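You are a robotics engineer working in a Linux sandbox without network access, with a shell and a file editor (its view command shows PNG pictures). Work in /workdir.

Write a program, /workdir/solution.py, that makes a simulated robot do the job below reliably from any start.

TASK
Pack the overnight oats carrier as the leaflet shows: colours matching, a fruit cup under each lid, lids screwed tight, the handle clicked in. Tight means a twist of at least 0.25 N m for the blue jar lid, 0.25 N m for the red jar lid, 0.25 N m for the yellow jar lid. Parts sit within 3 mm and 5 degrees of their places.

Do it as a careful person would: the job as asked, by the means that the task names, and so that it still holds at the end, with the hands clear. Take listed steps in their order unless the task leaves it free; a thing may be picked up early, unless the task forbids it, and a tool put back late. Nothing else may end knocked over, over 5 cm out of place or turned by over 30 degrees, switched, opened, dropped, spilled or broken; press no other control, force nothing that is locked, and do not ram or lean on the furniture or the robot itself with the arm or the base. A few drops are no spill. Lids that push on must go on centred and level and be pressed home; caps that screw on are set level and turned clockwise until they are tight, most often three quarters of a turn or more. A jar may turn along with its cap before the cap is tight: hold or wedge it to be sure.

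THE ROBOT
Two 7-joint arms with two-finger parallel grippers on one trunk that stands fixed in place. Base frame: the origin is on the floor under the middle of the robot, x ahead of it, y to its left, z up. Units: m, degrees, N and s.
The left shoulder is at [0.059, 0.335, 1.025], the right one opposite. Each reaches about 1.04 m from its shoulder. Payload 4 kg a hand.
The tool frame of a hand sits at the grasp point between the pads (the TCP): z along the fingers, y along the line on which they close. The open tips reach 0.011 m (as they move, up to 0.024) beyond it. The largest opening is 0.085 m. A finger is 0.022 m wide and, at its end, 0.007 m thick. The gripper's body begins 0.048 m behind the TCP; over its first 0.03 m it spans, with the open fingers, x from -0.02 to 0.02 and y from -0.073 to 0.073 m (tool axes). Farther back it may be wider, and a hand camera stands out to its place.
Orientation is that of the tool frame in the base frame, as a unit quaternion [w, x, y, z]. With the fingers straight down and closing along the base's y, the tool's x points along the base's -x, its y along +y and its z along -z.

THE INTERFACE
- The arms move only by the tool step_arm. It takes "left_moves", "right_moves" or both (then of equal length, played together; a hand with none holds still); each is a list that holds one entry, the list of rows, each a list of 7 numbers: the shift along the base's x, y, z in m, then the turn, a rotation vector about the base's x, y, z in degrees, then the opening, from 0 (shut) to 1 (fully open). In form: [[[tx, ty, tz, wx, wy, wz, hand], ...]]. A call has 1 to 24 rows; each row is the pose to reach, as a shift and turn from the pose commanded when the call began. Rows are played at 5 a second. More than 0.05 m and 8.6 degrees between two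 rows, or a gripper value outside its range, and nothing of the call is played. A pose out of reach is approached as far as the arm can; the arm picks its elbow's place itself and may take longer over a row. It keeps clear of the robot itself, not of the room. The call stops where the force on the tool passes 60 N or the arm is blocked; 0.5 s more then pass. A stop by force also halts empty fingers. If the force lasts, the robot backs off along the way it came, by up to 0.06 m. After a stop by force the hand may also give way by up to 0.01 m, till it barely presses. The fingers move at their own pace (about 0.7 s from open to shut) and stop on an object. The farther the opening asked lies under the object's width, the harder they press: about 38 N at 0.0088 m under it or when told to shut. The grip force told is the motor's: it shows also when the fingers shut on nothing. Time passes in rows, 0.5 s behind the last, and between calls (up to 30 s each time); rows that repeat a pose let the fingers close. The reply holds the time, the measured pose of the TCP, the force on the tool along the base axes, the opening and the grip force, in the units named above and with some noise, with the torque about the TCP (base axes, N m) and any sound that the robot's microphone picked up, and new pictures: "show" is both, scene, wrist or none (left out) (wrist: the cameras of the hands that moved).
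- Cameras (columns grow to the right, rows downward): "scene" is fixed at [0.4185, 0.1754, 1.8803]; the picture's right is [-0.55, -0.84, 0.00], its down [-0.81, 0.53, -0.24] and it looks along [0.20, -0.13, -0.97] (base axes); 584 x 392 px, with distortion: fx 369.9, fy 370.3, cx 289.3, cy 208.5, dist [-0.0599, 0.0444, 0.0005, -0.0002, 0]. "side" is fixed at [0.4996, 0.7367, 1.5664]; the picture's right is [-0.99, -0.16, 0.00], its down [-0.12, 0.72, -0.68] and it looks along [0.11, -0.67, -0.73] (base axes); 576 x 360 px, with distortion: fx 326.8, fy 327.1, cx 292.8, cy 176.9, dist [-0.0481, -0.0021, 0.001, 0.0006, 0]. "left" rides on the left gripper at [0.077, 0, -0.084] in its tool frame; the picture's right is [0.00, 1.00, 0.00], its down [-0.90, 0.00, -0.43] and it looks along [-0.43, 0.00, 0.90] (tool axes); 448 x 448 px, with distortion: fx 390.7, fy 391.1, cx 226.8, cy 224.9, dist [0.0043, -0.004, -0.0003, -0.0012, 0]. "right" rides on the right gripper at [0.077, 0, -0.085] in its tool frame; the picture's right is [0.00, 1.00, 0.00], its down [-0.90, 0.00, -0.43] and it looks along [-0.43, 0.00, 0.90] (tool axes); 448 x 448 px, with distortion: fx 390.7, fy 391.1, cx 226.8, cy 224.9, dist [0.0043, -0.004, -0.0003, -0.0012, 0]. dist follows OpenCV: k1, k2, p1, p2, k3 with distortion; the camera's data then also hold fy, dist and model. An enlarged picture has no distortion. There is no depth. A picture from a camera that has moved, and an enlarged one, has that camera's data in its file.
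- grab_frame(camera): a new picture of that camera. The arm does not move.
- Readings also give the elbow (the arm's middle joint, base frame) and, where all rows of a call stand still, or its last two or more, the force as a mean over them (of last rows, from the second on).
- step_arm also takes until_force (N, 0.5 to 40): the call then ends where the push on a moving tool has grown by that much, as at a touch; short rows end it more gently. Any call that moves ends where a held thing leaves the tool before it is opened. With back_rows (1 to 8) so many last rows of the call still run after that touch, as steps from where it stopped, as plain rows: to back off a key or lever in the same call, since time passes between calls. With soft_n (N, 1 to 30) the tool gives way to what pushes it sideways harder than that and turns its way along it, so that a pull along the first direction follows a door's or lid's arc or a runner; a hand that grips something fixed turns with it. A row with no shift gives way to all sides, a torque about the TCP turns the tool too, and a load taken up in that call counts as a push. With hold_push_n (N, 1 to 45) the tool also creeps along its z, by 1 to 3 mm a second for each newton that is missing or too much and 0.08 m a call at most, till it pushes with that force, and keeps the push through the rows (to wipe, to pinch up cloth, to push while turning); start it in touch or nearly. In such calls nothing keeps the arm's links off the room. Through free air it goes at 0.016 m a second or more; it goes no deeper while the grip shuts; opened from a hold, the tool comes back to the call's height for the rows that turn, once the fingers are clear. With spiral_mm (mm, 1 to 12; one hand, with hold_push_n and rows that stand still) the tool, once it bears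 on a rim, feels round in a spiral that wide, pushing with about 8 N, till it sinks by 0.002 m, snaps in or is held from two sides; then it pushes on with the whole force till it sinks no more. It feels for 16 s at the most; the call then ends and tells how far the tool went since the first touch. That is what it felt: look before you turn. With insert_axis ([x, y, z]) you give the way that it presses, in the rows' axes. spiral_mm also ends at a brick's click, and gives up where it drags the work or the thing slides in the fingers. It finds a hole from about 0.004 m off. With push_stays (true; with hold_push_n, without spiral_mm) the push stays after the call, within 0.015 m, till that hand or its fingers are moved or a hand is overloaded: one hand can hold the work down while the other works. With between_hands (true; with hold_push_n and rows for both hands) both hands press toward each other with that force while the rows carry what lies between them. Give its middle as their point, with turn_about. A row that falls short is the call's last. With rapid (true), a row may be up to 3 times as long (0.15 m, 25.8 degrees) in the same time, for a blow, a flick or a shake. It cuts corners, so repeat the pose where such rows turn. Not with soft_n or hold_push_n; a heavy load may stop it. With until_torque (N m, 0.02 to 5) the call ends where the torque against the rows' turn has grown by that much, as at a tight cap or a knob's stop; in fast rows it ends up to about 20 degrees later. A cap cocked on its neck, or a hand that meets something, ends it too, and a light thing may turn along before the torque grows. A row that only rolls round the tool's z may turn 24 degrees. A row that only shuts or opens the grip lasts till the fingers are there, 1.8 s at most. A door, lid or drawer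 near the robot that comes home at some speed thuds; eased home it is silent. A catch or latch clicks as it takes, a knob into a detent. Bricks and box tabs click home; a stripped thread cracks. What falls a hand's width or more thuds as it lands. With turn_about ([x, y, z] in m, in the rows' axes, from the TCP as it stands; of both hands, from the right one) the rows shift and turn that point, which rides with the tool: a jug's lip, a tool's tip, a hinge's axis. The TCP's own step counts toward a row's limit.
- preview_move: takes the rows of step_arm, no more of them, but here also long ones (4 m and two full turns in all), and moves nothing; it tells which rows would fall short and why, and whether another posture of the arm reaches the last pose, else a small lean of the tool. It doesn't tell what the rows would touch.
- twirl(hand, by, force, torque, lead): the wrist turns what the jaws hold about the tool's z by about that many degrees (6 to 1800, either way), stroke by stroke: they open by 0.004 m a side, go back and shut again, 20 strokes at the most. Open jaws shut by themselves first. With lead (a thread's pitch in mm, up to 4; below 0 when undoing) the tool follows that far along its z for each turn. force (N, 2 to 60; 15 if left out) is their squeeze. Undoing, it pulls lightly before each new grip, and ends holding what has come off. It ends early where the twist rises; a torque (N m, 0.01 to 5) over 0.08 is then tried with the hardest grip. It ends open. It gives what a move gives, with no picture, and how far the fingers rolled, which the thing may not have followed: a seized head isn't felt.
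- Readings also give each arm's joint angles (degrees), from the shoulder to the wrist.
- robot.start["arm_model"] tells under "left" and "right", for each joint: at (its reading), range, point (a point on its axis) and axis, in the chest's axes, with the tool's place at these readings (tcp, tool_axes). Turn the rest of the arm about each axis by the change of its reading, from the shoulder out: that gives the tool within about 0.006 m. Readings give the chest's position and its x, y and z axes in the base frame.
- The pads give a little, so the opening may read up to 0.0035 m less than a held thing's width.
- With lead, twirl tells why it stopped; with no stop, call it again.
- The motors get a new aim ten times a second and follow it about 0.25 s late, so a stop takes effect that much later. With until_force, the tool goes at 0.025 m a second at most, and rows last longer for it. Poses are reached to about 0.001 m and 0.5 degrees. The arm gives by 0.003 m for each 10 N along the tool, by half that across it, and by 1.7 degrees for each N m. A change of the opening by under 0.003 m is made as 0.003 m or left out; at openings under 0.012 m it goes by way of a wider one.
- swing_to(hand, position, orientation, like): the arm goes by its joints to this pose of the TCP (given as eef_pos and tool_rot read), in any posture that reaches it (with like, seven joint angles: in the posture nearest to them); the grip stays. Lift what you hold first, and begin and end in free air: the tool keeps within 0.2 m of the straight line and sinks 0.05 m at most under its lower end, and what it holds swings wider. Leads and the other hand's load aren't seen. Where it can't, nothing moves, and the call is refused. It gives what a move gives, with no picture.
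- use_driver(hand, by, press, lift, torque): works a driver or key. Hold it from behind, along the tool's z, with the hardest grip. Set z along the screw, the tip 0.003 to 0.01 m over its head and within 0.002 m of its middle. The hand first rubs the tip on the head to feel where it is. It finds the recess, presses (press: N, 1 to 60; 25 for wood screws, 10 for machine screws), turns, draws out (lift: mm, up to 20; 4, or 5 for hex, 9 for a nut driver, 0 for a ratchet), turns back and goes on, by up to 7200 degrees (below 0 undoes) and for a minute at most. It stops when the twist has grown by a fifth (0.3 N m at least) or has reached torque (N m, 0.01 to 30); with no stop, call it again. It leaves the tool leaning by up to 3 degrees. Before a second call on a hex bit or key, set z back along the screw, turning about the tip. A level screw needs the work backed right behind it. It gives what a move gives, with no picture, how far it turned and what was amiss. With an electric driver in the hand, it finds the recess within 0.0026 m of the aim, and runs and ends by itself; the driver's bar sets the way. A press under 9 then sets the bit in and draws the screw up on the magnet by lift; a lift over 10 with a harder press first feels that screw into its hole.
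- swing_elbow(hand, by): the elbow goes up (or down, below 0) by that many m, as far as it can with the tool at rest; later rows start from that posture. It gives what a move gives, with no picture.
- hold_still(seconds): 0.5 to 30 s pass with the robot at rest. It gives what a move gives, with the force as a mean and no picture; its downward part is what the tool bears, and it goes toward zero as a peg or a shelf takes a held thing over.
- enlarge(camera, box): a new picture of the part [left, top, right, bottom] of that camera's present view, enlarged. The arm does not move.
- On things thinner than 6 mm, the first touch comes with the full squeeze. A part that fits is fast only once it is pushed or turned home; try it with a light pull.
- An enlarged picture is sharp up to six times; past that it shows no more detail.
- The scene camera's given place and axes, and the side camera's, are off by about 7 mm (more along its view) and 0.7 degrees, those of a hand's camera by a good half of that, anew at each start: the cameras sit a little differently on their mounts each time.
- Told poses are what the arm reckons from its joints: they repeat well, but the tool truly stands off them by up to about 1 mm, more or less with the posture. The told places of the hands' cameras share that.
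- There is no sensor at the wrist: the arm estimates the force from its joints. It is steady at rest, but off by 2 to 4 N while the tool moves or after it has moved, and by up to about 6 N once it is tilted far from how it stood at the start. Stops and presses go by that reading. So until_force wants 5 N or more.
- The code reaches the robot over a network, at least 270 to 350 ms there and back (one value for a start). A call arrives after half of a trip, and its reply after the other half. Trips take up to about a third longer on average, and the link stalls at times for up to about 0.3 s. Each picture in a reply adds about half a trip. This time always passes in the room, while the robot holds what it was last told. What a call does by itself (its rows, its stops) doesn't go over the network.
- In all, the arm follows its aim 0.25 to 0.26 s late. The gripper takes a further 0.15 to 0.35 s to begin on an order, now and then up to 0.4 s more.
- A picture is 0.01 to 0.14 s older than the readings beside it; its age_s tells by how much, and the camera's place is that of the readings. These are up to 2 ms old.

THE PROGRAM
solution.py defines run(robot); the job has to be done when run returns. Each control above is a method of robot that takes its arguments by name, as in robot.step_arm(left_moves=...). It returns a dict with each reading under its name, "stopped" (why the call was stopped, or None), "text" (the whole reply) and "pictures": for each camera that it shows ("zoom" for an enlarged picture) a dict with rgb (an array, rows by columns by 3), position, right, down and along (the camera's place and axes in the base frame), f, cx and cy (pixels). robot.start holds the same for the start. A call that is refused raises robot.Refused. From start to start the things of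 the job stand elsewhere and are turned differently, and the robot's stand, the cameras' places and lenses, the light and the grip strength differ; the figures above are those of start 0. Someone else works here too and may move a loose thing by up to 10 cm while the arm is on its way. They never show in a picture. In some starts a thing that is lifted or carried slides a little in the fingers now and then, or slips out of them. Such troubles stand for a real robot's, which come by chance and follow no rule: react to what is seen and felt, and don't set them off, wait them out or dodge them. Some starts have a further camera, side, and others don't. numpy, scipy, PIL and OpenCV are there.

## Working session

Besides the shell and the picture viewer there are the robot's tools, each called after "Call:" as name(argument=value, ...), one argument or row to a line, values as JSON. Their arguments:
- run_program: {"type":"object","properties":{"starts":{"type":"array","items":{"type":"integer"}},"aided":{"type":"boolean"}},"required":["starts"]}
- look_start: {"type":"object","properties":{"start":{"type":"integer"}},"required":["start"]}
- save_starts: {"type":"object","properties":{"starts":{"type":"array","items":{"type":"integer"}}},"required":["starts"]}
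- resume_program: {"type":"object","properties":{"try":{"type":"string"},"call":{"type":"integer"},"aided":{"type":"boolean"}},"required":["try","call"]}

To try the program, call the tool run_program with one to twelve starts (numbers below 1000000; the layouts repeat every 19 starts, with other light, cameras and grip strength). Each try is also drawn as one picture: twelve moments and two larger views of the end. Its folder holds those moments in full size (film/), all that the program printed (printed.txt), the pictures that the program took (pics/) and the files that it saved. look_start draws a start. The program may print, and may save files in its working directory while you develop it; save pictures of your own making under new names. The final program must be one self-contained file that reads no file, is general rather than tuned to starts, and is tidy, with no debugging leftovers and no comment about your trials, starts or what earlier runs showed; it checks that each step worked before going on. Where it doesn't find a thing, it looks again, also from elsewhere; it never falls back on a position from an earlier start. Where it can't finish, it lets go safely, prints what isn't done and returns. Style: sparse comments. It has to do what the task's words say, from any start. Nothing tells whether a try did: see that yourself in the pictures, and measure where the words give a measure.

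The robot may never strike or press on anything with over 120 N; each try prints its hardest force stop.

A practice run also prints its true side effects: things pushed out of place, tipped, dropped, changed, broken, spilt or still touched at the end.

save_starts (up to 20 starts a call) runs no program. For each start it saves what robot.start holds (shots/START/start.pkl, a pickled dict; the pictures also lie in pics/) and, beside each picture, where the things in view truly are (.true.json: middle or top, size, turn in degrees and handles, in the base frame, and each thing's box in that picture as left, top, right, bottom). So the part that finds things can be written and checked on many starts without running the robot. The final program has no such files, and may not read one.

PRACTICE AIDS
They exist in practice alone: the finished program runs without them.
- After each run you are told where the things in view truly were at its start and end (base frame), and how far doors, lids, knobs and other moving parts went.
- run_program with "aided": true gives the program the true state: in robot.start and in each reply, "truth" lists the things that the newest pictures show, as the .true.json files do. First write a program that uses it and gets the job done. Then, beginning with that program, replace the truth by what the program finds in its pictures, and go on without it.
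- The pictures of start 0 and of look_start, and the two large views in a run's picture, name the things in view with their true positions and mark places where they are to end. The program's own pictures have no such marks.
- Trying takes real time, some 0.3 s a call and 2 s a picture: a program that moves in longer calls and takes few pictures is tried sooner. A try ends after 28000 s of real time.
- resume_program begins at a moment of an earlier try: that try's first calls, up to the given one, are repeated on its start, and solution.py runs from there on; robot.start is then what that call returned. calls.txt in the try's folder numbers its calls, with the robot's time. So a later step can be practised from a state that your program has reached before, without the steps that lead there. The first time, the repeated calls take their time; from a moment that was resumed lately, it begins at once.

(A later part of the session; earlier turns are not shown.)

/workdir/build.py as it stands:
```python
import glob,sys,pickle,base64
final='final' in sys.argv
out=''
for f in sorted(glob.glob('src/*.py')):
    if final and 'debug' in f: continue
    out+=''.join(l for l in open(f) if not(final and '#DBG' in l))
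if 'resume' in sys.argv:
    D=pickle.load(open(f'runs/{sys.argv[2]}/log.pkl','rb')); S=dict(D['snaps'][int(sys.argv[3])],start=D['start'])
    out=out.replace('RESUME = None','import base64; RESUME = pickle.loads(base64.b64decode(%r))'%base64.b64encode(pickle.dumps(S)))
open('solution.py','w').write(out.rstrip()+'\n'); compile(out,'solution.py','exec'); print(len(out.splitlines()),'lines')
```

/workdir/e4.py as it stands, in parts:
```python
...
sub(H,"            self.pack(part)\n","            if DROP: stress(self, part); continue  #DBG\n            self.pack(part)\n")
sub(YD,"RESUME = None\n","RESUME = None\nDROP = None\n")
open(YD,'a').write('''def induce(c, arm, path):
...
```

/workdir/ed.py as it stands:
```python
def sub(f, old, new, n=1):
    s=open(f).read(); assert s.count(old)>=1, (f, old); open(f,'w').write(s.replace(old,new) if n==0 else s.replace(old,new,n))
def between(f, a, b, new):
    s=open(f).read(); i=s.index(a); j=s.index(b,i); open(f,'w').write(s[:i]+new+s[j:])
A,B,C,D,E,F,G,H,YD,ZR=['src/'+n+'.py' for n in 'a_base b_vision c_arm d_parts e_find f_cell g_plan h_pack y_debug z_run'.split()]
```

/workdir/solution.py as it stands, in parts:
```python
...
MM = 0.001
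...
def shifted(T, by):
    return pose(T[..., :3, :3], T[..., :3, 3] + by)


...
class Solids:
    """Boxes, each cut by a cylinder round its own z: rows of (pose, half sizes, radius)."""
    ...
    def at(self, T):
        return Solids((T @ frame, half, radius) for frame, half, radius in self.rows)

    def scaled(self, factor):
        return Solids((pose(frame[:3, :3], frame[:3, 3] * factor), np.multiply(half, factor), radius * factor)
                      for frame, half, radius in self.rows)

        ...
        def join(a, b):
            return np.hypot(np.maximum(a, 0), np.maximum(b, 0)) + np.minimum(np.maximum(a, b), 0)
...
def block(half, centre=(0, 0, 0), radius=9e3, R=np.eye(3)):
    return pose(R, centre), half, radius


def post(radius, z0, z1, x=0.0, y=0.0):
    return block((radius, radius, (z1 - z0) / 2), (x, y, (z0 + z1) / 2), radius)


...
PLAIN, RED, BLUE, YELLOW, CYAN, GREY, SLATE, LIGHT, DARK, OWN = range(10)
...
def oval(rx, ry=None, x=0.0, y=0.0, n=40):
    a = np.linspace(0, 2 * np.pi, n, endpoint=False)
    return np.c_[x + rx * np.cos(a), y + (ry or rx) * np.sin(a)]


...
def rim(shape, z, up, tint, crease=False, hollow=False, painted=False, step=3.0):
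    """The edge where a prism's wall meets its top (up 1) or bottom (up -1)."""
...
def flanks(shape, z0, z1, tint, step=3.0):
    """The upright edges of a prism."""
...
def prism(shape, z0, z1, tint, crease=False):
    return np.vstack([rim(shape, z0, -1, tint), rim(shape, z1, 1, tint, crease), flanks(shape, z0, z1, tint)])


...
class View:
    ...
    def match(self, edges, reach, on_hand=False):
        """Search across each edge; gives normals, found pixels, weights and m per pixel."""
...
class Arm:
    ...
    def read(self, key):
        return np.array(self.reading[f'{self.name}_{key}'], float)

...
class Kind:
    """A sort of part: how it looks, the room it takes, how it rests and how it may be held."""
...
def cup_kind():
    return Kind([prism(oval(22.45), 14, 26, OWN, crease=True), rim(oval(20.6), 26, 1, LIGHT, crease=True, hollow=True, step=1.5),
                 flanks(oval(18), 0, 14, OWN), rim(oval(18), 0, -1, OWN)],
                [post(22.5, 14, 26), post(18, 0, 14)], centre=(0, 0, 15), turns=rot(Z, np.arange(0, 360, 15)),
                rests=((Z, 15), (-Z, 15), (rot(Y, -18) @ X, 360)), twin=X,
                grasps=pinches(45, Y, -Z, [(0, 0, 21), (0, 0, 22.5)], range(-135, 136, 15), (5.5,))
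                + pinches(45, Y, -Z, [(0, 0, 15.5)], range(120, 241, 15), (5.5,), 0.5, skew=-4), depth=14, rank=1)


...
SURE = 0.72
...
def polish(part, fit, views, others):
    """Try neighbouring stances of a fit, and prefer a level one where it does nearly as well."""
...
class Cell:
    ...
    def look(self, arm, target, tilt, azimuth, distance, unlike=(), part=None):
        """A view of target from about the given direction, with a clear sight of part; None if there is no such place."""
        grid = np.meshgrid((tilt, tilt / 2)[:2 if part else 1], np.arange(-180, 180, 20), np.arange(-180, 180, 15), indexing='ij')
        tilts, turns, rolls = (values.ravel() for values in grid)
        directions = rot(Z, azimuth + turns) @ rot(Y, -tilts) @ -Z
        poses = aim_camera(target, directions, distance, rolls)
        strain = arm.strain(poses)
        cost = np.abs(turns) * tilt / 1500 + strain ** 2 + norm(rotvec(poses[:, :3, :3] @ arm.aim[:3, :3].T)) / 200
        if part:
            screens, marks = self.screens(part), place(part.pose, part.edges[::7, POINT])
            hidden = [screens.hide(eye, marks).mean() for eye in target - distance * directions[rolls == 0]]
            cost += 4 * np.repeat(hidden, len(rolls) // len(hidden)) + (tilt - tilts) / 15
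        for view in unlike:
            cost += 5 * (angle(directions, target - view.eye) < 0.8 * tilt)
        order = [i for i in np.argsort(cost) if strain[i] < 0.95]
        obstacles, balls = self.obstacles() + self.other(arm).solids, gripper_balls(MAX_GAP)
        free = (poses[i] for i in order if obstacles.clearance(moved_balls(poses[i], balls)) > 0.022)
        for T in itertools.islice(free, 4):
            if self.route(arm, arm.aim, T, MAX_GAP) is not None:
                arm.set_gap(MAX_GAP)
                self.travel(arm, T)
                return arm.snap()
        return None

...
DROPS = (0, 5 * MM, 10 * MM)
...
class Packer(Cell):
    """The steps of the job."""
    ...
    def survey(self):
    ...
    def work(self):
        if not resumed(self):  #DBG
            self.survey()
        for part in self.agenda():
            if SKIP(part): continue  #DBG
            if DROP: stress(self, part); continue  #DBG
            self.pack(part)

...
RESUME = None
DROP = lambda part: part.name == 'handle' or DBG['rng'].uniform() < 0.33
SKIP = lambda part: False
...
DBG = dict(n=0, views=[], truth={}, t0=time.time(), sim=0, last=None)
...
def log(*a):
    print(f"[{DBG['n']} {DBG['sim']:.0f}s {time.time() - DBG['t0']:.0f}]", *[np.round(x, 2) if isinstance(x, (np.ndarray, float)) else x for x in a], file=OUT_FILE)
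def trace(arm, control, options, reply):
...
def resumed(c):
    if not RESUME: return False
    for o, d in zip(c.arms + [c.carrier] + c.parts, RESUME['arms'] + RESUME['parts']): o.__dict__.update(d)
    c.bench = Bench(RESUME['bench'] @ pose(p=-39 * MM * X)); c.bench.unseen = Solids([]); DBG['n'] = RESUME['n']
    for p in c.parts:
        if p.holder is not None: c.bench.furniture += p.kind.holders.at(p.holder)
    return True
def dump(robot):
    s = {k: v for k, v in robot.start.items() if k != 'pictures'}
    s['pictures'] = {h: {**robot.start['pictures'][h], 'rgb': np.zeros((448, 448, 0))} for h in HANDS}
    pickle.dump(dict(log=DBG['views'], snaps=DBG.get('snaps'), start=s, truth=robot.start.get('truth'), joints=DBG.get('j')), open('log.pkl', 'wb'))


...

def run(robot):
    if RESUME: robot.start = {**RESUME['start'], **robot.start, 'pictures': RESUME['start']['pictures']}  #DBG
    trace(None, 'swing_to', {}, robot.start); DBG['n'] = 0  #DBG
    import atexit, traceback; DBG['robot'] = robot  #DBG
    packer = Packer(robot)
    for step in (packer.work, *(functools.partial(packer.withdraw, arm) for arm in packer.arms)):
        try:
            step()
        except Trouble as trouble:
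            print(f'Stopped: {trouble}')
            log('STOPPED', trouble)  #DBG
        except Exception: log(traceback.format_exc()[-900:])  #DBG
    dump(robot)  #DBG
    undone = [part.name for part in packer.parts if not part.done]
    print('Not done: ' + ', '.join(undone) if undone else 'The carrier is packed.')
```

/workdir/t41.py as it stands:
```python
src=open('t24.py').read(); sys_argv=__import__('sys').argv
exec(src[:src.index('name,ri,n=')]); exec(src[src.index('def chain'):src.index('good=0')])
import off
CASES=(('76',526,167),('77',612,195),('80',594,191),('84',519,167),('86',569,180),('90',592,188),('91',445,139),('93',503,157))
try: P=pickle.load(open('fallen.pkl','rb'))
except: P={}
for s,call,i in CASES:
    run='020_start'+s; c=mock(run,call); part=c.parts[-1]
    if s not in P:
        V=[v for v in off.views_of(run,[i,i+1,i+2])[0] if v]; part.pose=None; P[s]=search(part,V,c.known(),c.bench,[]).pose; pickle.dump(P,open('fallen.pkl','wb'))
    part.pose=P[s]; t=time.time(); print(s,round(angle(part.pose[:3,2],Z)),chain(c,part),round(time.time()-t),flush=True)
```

```bash
cd /workdir && cat src/e_find.py
```

```text
# ---------------------------------------------------------------- calibration and search

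SURE = 0.72
LEVEL = (30, 30, 30, 0.3, 0.3, 30)
COMPASS = (rot(Z, np.arange(0, 360, 30)) @ X)[:, :2]


def spot_carrier(carrier, view, parts=()):
    """The best fit of the carrier to three patches in a row: blue, red and yellow."""
    centres = [[patch.mean(0) for patch in view.patches(tint, Solids([]))] for tint in COLOURS.values()]
    fits = []
    for trio in itertools.product(*centres):
        blue, red, yellow = (view.on_level(pixel, view.eye[2] - 1) - view.eye for pixel in trio)
        drop = 2 * PITCH * MM / norm(blue - yellow)
        if norm((blue + yellow) / 2 - red) < 0.12 * norm(blue - yellow) and 0.15 < drop < 0.7:
            R = rot(Z, heading(blue - yellow) - 90)
            guess = pose(R, view.eye + drop * (blue + yellow) / 2 - R @ np.multiply((POCKET_X, 0, 20), MM))
            packed = sum((part.opaque.at(guess @ part.seat) for part in parts if part.packed), Solids([]))
            fits.append(fit_outline(carrier, guess, [view], packed, np.r_[0.02, COARSE], LEVEL))
    return max((fit for fit in fits if fit.share > 0.5), key=lambda fit: fit.merit, default=None)


def calibrate(arm, carrier, views):
    """Correct the camera's mount so that views of the carrier and of the finger pads agree."""
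    for reaches in (np.r_[0.016, COARSE], NEAR, FINE):
        sightings = []
        for view in views:
            pads = fit_outline(pad_outline(view.gap), view.tool, [view], Solids([]), reaches, (8, 8, 8, 0.5, 0.5, 0.5))
            seen = fit_outline(carrier, carrier.pose, [view], Solids([]), reaches, (20, 20, 20, 1, 1, 2))
            for fit, fixed, play in ((pads, view.tool, 0.25), (seen, None, 0.4)):
                if fit.share > 0.5:
                    noise = inv(fit.information) + np.diag(np.r_[[play * MM] * 3, np.radians([0.06] * 3)] ** 2)
                    sightings.append((view, fit.pose, fixed, np.linalg.cholesky(inv(noise)).T))

        def unpack(x):
            return arm.mount @ nudged(np.eye(4), x[:6] * MM), nudged(carrier.pose, np.r_[x[6:9], 0, 0, x[9]] * MM)

        def residuals(x):
            mount, T = unpack(x)
            return np.concatenate([x / 30] + [
                weight @ twist_to(seen, view.pose @ inv(view.told @ mount) @ (T if fixed is None else fixed))
                for view, seen, fixed, weight in sightings])
        arm.mount, carrier.pose = unpack(least_squares(residuals, np.zeros(10), loss='soft_l1').x)
        for view in views:
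            view.recalibrate()
    return sum(fixed is None for _, _, fixed, _ in sightings) >= 3


def alike(part, known):
    return sum((thing.paint(part.tint) for thing in known), Solids([]))


def sight_screens(things):
    return sum((thing.opaque.at(thing.pose) for thing in things), Solids([]))


def guesses(part, view, known, bench):
    """Resting poses of the part that would explain a patch, each with how far its outline is off."""
    stances = [(rarity, pose(rot(Z, yaw)) @ rest) for rarity, (rest, period) in enumerate(part.kind.rests)
               for yaw in range(0, period, 15)]
    tinted = Outline(part.standing.edges[part.standing.edges[:, TINT] == part.tint], part.opaque)
    for patch in view.patches(part.tint, alike(part, known), part.kind.faint):
        middle = (patch.min(0) + patch.max(0)) / 2
        extents = ((patch - middle) @ COMPASS.T).max(0)
        for rarity, stance in stances:
            centre = stance[:3, :3] @ part.kind.centre
            height = centre[2] - place(stance, part.kind.hull)[:, 2].min()
            spot = view.on_level(middle, bench.top + height)
            if not bench.holds(spot):
                continue
            T = shifted(stance, view.on_level(middle, bench.level(spot) + height) - centre)
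            pixels, depth = view.project(view.visible(tinted, T, Solids([]))[:, POINT])
            if len(pixels) > 8:
                drawn = (pixels.min(0) + pixels.max(0)) / 2
                misfit = np.abs(((pixels - drawn) @ COMPASS.T).max(0) - extents).mean() * depth.mean() / view.f
                level = place(T, part.kind.centre[None])[0, 2]
                yield misfit + rarity * MM, shifted(T, view.on_level(middle, level) - view.on_level(drawn, level))


def sleeve_rays(view):
    """For each long dark patch, the rays through both its ends."""
    mask = cv2.morphologyEx(view.stain(SLATE, Solids([]), 0.5), cv2.MORPH_OPEN, np.ones((9, 9), np.uint8))
    for contour in cv2.findContours(mask, cv2.RETR_EXTERNAL, cv2.CHAIN_APPROX_SIMPLE)[0]:
        middle, size, turn = cv2.minAreaRect(contour)
        if 2.2 * min(size) < max(size) < 7 * min(size):
            half = max(size) / 2 * (rot(Z, turn + 90 * (size[1] > size[0])) @ X)[:2]
            yield np.array([view.ray(middle + end) for end in (half, -half)])


def handle_guesses(part, views, known, bench):
    """The handle's sleeve is triangulated and its legs tried all round; or it stands behind the carrier."""
    sights, bars, fits = [(view.eye, rays) for view in views for rays in sleeve_rays(view)], [], []
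    for (a, A), (b, rays) in itertools.combinations(sights, 2):
        for B in (rays, rays[::-1]) if norm(b - a) > 0.08 else ():
            n = np.cross(A, B)
            P, Q = (eye + U * (dot(np.cross(b - a, V), n) / dot(n, n))[:, None] for eye, U, V in ((a, A, B), (b, B, A)))
            misfit, (one, two) = norm(P - Q).sum() + abs(norm(P[0] - P[1]) - 2 * SLEEVE * MM), (P + Q) / 2
            if misfit < 0.02 and bench.holds(one) and abs(one[2] - bench.top - 0.06) < 0.12:
                bars.append((misfit, turned_onto(pose(p=(one + two) / 2), Y, one - two)))
    for _, bar in sorted(bars, key=lambda bar: bar[0])[:2]:
        for T in bar @ pose(rot(Y, np.arange(0, 360, 20))) @ pose(p=-part.kind.centre):
            if bench.ground.clearance(moved_balls(T, part.kind.balls)) > -0.02:
                fits.append(settle(part, T, views, sight_screens(known)))
    return ([(-fit.share * MM, fit.pose) for fit in fits if fit.share > SURE]
            + [(0, bench.pose @ pose(p=x * MM * X)) for x in (110, 90, 70, 50)])


def ranked_guesses(part, views, known, bench):
    found = [guess for view in views for guess in guesses(part, view, known, bench)]
    found += handle_guesses(part, views, known, bench) if part.tint == SLATE else []
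    return sorted(found, key=lambda guess: guess[0])


def tumbled_guesses(part, views, known, bench):
    """Poses at any tilt and height, bred from random ones so that the part covers its tint in all views."""
    rng, faint = np.random.default_rng(0), part.kind.faint
    explained = alike(part, known) + bench.leaflet
    maps = [view.stain(part.tint, explained, faint) - 1.0 * (view.tints[part.tint] < faint) for view in views]

    def votes(points, normals, screens):
        for view, values in zip(views, maps):
            seen = np.flatnonzero(view.shows(points) & (dot(normals, view.eye - points) > 0))
            seen = seen[~screens.hide(view.eye, points[seen])]
            column, row = view.project(points[seen])[0].round().astype(int).T
            yield np.bincount(seen, values[row, column], len(points))
    cloud = place(bench.pose, rng.uniform((-200, -560, -15), (180, 560, 130), (500000, 3)) * MM)
    cloud = cloud[sum(vote > 0 for vote in votes(cloud, Z, Solids([]))) > 1]
    screens, taken = sight_screens(known), sum((thing.solids for thing in known), bench.ground + bench.furniture)
    if len(cloud):
        cloud = cloud[sum(votes(cloud, Z, screens)) > 1]
    if not len(cloud):
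        return []
    marks = rng.permutation(part.edges[part.edges[:, TINT] == part.tint])[:40]
    normals, marks = marks[:, FACE_A], marks[:, POINT] - 1.5 * MM * unit(marks[:, OUT]) - part.kind.centre

    def score(poses):
        points = place(poses, marks)
        cover = sum(votes(points.reshape(-1, 3), (normals @ poses[:, :3, :3].swapaxes(1, 2)).reshape(-1, 3), screens))
        return cover.reshape(len(poses), -1).sum(1) + taken.clearance(as_balls(points), 0) / MM
    R = random_turns(rng, 1500)
    poses = pose(R, rng.choice(cloud, len(R)) - (R @ rng.choice(marks, len(R))[..., None])[..., 0])
    for count, shift in ((120, 6), (80, 5), (50, 4), (40, 3), (30, 2), (30, 1.5), (30, 1)):
        poses = poses[np.argsort(-score(poses))[:count]]
        twists = rng.normal(size=(count, 12, 6)) * np.repeat((shift * MM, shift / 20), 3) * (np.arange(12) > 0)[:, None]
        brood = nudged(np.repeat(poses, 12, axis=0), twists.reshape(-1, 6))
        poses = brood[12 * np.arange(count) + score(brood).reshape(count, 12).argmax(1)]
    return [(0, T @ pose(p=-part.kind.centre)) for T in poses[np.argsort(-score(poses))]]


def settle(part, T, views, others):
    T = fit_outline(part.standing, T, views, others, COARSE[:3], (15, 15, 8, 12, 12, 15)).pose
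    return fit_outline(part.standing, T, views, others, NEAR)


def polish(part, fit, views, others):
    """Try neighbouring stances of a fit, and prefer a level one where it does nearly as well."""
    def refit(T, reaches=NEAR, *spread):
        return fit_outline(part.standing, T, views, others, reaches, *spread)
    centre = pose(p=part.kind.centre)
    if part.kind.twin is not None:
        # A spoon looks much the same from both sides: in doubt it faces as before, or as in the leaflet.
        facing = 0.1 * part.kind.slender * (X if part.pose is None else part.pose[:3, 0])
        fit = max(fit, refit(fit.pose @ part.kind.twin), key=lambda f: f.merit * (1 + f.pose[:3, 0] @ facing))
    for axis in (X, Y, -X, -Y):
        if fit.share < 0.7:
            tipped = nudged(fit.pose @ centre, np.r_[0, 0, 0, 0.4 * axis]) @ inv(centre)
            fit = max(fit, refit(tipped), key=lambda f: f.merit)
    axes = np.vstack([fit.pose[:3, :3].T, -fit.pose[:3, :3].T])
    up = axes[axes[:, 2].argmax()]
    if angle(up, Z) < 15:
        level = refit(turned_onto(fit.pose @ centre, up, Z) @ inv(centre), FINE, (30, 30, 30, 0.02, 0.02, 30))
        if level.share > fit.share - 0.06:
            return level
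    return fit


def search(part, views, known, bench, seats=()):
    """The best fit of a part to the views, or None; it may also have dropped into one of the seats."""
    others, taken = sight_screens(known), sum((thing.solids for thing in known), Solids([]))

    def seen(fit):
        return fit.share > 0.5 and fit.witnesses >= 2

    def plausible(fit):
        hull = moved_balls(fit.pose, part.kind.balls)
        free = taken.clearance(as_balls(place(fit.pose, part.kind.centre[None]))) > 0
        return seen(fit) and free and bench.ground.clearance(hull) > -8 * MM and hull[:, 2].min() < bench.table + 0.13
    seated = (fit_outline(part.standing, T, views, others, NEAR, (2, 2, 3, 2, 2, 10)) for T in seats)
    found = [polish(part, fit, views, others) for fit in seated if seen(fit)]
    for guesser, crowd in ((ranked_guesses, 5), (tumbled_guesses, 14)):
        fits, tried = [], []
        for misfit, T in guesser(part, views, known, bench):
            if len(tried) == 14 or misfit > 10 * MM or (len(tried) > crowd / 2 and any(fit.share > SURE for fit in fits)):
                break
            shift, turn = np.array([apart(T, U) for U in tried]).reshape(-1, 2).T
            if np.any((shift < 0.008) & (turn < 20)) or np.sum(shift < 0.04) > crowd:
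                continue
            tried.append(T)
            fits.append(settle(part, T, views, others))
        fits = sorted((fit for fit in fits if fit.share > 0.3), key=lambda fit: -fit.merit)
        found += filter(plausible, (polish(part, fit, views, others) for fit in fits[:1 if fits and fits[0].share > SURE else 3]))
        if len(views) > 4 or any(fit.share > SURE for fit in found):
            break
    return max(found, key=lambda fit: fit.merit, default=None)


class Bench:
    """The board under the carrier, the table, the leaflet behind and the counter beside."""

    def __init__(self, carrier_pose):
        self.pose = carrier_pose @ pose(p=39 * MM * X)
        self.top, self.table = self.pose[2, 3], self.pose[2, 3] - 15 * MM
        self.ground = Solids([block((120, 430, 20), (0, 0, -20)), block((500, 800, 50), (200, 0, -65))]).scaled(MM).at(self.pose)
        self.furniture = Solids([block((60, 300, 200), (285, 0, 150), R=rot(Y, 20)),
                                 block((500, 300, 200), (-460, 890, -20))]).scaled(MM).at(self.pose)
        self.leaflet = Solids([block((1, 260, 75), (187, 0, 55), R=rot(Y, 20))]).scaled(MM).at(self.pose)
        self.unseen = Solids([block((200, 560, 35), (-10, 0, 35)), block((20, 140, 75), (100, 0, 75)),
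                              block((20, 90, 55), (15, -250, 55))]).scaled(MM).at(self.pose)

    def local(self, point):
        return place(inv(self.pose), point[None])[0] / MM

    def spot(self, x, y, z=0.0):
        return place(self.pose, np.multiply([(x, y, z)], MM))[0]

    def holds(self, point):
        x, y, _ = self.local(point)
        return -240 < x < (160 if abs(y) < 280 else 230) and abs(y) < 600

    def bears(self, points):
        """Whether the points all lie over the board, or all over the table in front of it."""
        x, y, _ = place(inv(self.pose), points).T / MM
        return np.abs(y).max() < 420 and (np.abs(x).max() < 115 or -196 < x.min() < x.max() < -123)

    def brink(self, points):
        """How far points lie toward the table's front edge or the leaflet."""
        return np.maximum(np.abs((points - self.pose[:3, 3]) @ self.pose[:3, 0]) - 0.09, 0)

    def level(self, point):
        x, y, _ = self.local(point)
        return self.top if abs(x) < 120 and abs(y) < 430 else self.table
```

```bash
cd /workdir && python3 - <<'EOF'
from ed import *
sub(YD,"DROP = lambda part: part.name == 'handle' or DBG['rng'].uniform() < 0.33","DROP = None")
sub(H,"""        if not resumed(self):  #DBG
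            self.survey()
""","""        if RESUME: self.survey = lambda: resumed(self)  #DBG
        self.survey()
""")
open(ZR,'w').write('''

def run(robot):
    if RESUME: robot.start = {**RESUME['start'], **robot.start, 'pictures': RESUME['start']['pictures']}  #DBG
    trace(None, 'swing_to', {}, robot.start); DBG['n'] = 0  #DBG
    import atexit, traceback; DBG['robot'] = robot  #DBG
    packer = Packer(robot)
    for step in (packer.work, *(functools.partial(packer.withdraw, arm) for arm in packer.arms)):
        try:
            step()
        except Exception as reason:  # Whatever stopped the work, the hands still have to let go.
            print(f'Stopped: {reason}')
            log('STOPPED', reason, '' if isinstance(reason, Trouble) else traceback.format_exc()[-900:])  #DBG
    dump(robot)  #DBG
    undone = [part.name for part in packer.parts if not part.done]
    print('Not done: ' + ', '.join(undone) if undone else 'The carrier is packed.')
''')
EOF
cat > lint.py <<'EOF'
import ast,re,collections
s=open('solution.py').read(); t=ast.parse(s)
words=collections.Counter(re.findall(r'[A-Za-z_]\w*',s))
for n in ast.walk(t):
    if isinstance(n,(ast.FunctionDef,ast.ClassDef)) and words[n.name]<2 and n.name!='run' and not n.name.startswith('__'): print('unused def',n.name)
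    if isinstance(n,ast.FunctionDef):
        loads={x.id for x in ast.walk(n) if isinstance(x,ast.Name) and isinstance(x.ctx,ast.Load)}
        for a in n.args.args:
            if a.arg not in loads and a.arg!='self': print('unused arg',n.name,a.arg)
        for x in ast.walk(n):
            if isinstance(x,ast.Name) and isinstance(x.ctx,ast.Store) and x.id not in loads and x.id!='_': print('unused local',n.name,x.id)
for n in t.body:
    if isinstance(n,ast.Assign):
        for x in ast.walk(n):
            if isinstance(x,ast.Name) and isinstance(x.ctx,ast.Store) and words[x.id]<2: print('unused const',x.id)
st={x.attr for x in ast.walk(t) if isinstance(x,ast.Attribute) and isinstance(x.ctx,ast.Store)}; ld={x.attr for x in ast.walk(t) if isinstance(x,ast.Attribute) and isinstance(x.ctx,ast.Load)}
print('unread attrs',st-ld)
import builtins
defined={x.id for x in ast.walk(t) if isinstance(x,ast.Name) and isinstance(x.ctx,ast.Store)}|{x.name for x in ast.walk(t) if isinstance(x,(ast.FunctionDef,ast.ClassDef,ast.ExceptHandler))}|{x.arg for x in ast.walk(t) if isinstance(x,ast.arg)}|{(x.asname or x.name) for x in ast.walk(t) if isinstance(x,ast.alias)}|set(dir(builtins))
print('undefined',{x.id for x in ast.walk(t) if isinstance(x,ast.Name)}-defined)
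L=s.split('\n'); print('longest',max(map(len,L)),[(i+1,len(l)) for i,l in enumerate(L) if len(l)>130])
for i,l in enumerate(L):
    if re.match(r'(class |def |# ---)',l) and i>3 and not (L[i-1]==L[i-2]=='' and L[i-3]!='') and not L[i-2].startswith('# ---'): print('spacing',i+1,l[:50])
EOF
python3 build.py final && python3 lint.py; grep -n "#" solution.py | grep -v -- "-----"
```

```text
1940 lines
unread attrs set()
undefined set()
longest 147 [(777, 140), (1539, 147)]
192:# Columns of an edge table: point, tangent, normals of both faces, outward direction, tint, crease flag.
195:# Beyond this reach only tinted edges are matched; within it the greys, which are no sure sign, are ignored.
598:        # The camera's place is steadier than the readings, and the commanded pose isn't told at all.
1018:        # A spoon looks much the same from both sides: in doubt it faces as before, or as in the leaflet.
1649:            # Glare may wash the colour out of a face, so the bare edges decide.
1937:        except Exception as reason:  # Whatever stopped the work, the hands still have to let go.
```

```bash
cd /workdir && sed -n '777p;1539p' solution.py; awk 'length>126 {print FILENAME": "FNR": "length}' solution.py
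```

```text
                [post(6, 0, 72), block((3, 12, 17), (0, 0, 87))], opaque=[post(5.8, 0, 62), post(4, 62, 72), block((2, 8, 12), (0, 0, 87))],
        resting = shifted(np.array(self.targets[1:]).reshape(-1, 1, 1, 4, 4), DROPS[-1] * Z) @ self.kind.turns[::5 if self.kind.round else 1, None]
solution.py: 745: 129
solution.py: 777: 140
solution.py: 1058: 130
solution.py: 1070: 129
solution.py: 1242: 130
solution.py: 1457: 127
solution.py: 1504: 127
solution.py: 1539: 147
```

```bash
cd /workdir && python3 - <<'EOF'
from ed import *
sub(D,"[post(6, 0, 72), block((3, 12, 17), (0, 0, 87))], opaque=","[post(6, 0, 72), block((3, 12, 17), (0, 0, 87))],\n                opaque=")
sub(G,"""        resting = shifted(np.array(self.targets[1:]).reshape(-1, 1, 1, 4, 4), DROPS[-1] * Z) @ self.kind.turns[::5 if self.kind.round else 1, None]
""","""        resting = shifted(np.array(self.targets[1:]).reshape(-1, 1, 1, 4, 4), DROPS[-1] * Z)
        resting = resting @ self.kind.turns[::5 if self.kind.round else 1, None]
""")
sub(D,"""    return Kind([prism(oval(22.45), 14, 26, OWN, crease=True), rim(oval(20.6), 26, 1, LIGHT, crease=True, hollow=True, step=1.5),
                 flanks(oval(18), 0, 14, OWN), rim(oval(18), 0, -1, OWN)],""","""    return Kind([prism(oval(22.45), 14, 26, OWN, crease=True),
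                 rim(oval(20.6), 26, 1, LIGHT, crease=True, hollow=True, step=1.5),
                 flanks(oval(18), 0, 14, OWN), rim(oval(18), 0, -1, OWN)],""")
sub(E,"""        found += filter(plausible, (polish(part, fit, views, others) for fit in fits[:1 if fits and fits[0].share > SURE else 3]))
""","""        fits = fits[:1 if fits and fits[0].share > SURE else 3]
        found += filter(plausible, (polish(part, fit, views, others) for fit in fits))
""")
sub(E,"""        self.ground = Solids([block((120, 430, 20), (0, 0, -20)), block((500, 800, 50), (200, 0, -65))]).scaled(MM).at(self.pose)
""","""        self.ground = Solids([block((120, 430, 20), (0, 0, -20)),
                              block((500, 800, 50), (200, 0, -65))]).scaled(MM).at(self.pose)
""")
sub(F,"""        grid = np.meshgrid((tilt, tilt / 2)[:2 if part else 1], np.arange(-180, 180, 20), np.arange(-180, 180, 15), indexing='ij')
""","""        tilts = (tilt, tilt / 2) if part else (tilt,)
        grid = np.meshgrid(tilts, np.arange(-180, 180, 20), np.arange(-180, 180, 15), indexing='ij')
""")
EOF
python3 build.py && python3 t41.py 2>&1 | head -2; python3 build.py final && python3 lint.py; rm -rf src_021; cp -r src src_021; cp solution.py final_021.py
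```

```text
2067 lines
76 149 (True, ['r43R>18(90)', 'l52>43(0)']) 18
77 108 (True, ['r24R>43(90)', 'r40>49(0)']) 16
1946 lines
unread attrs set()
undefined set()
longest 127 []
```

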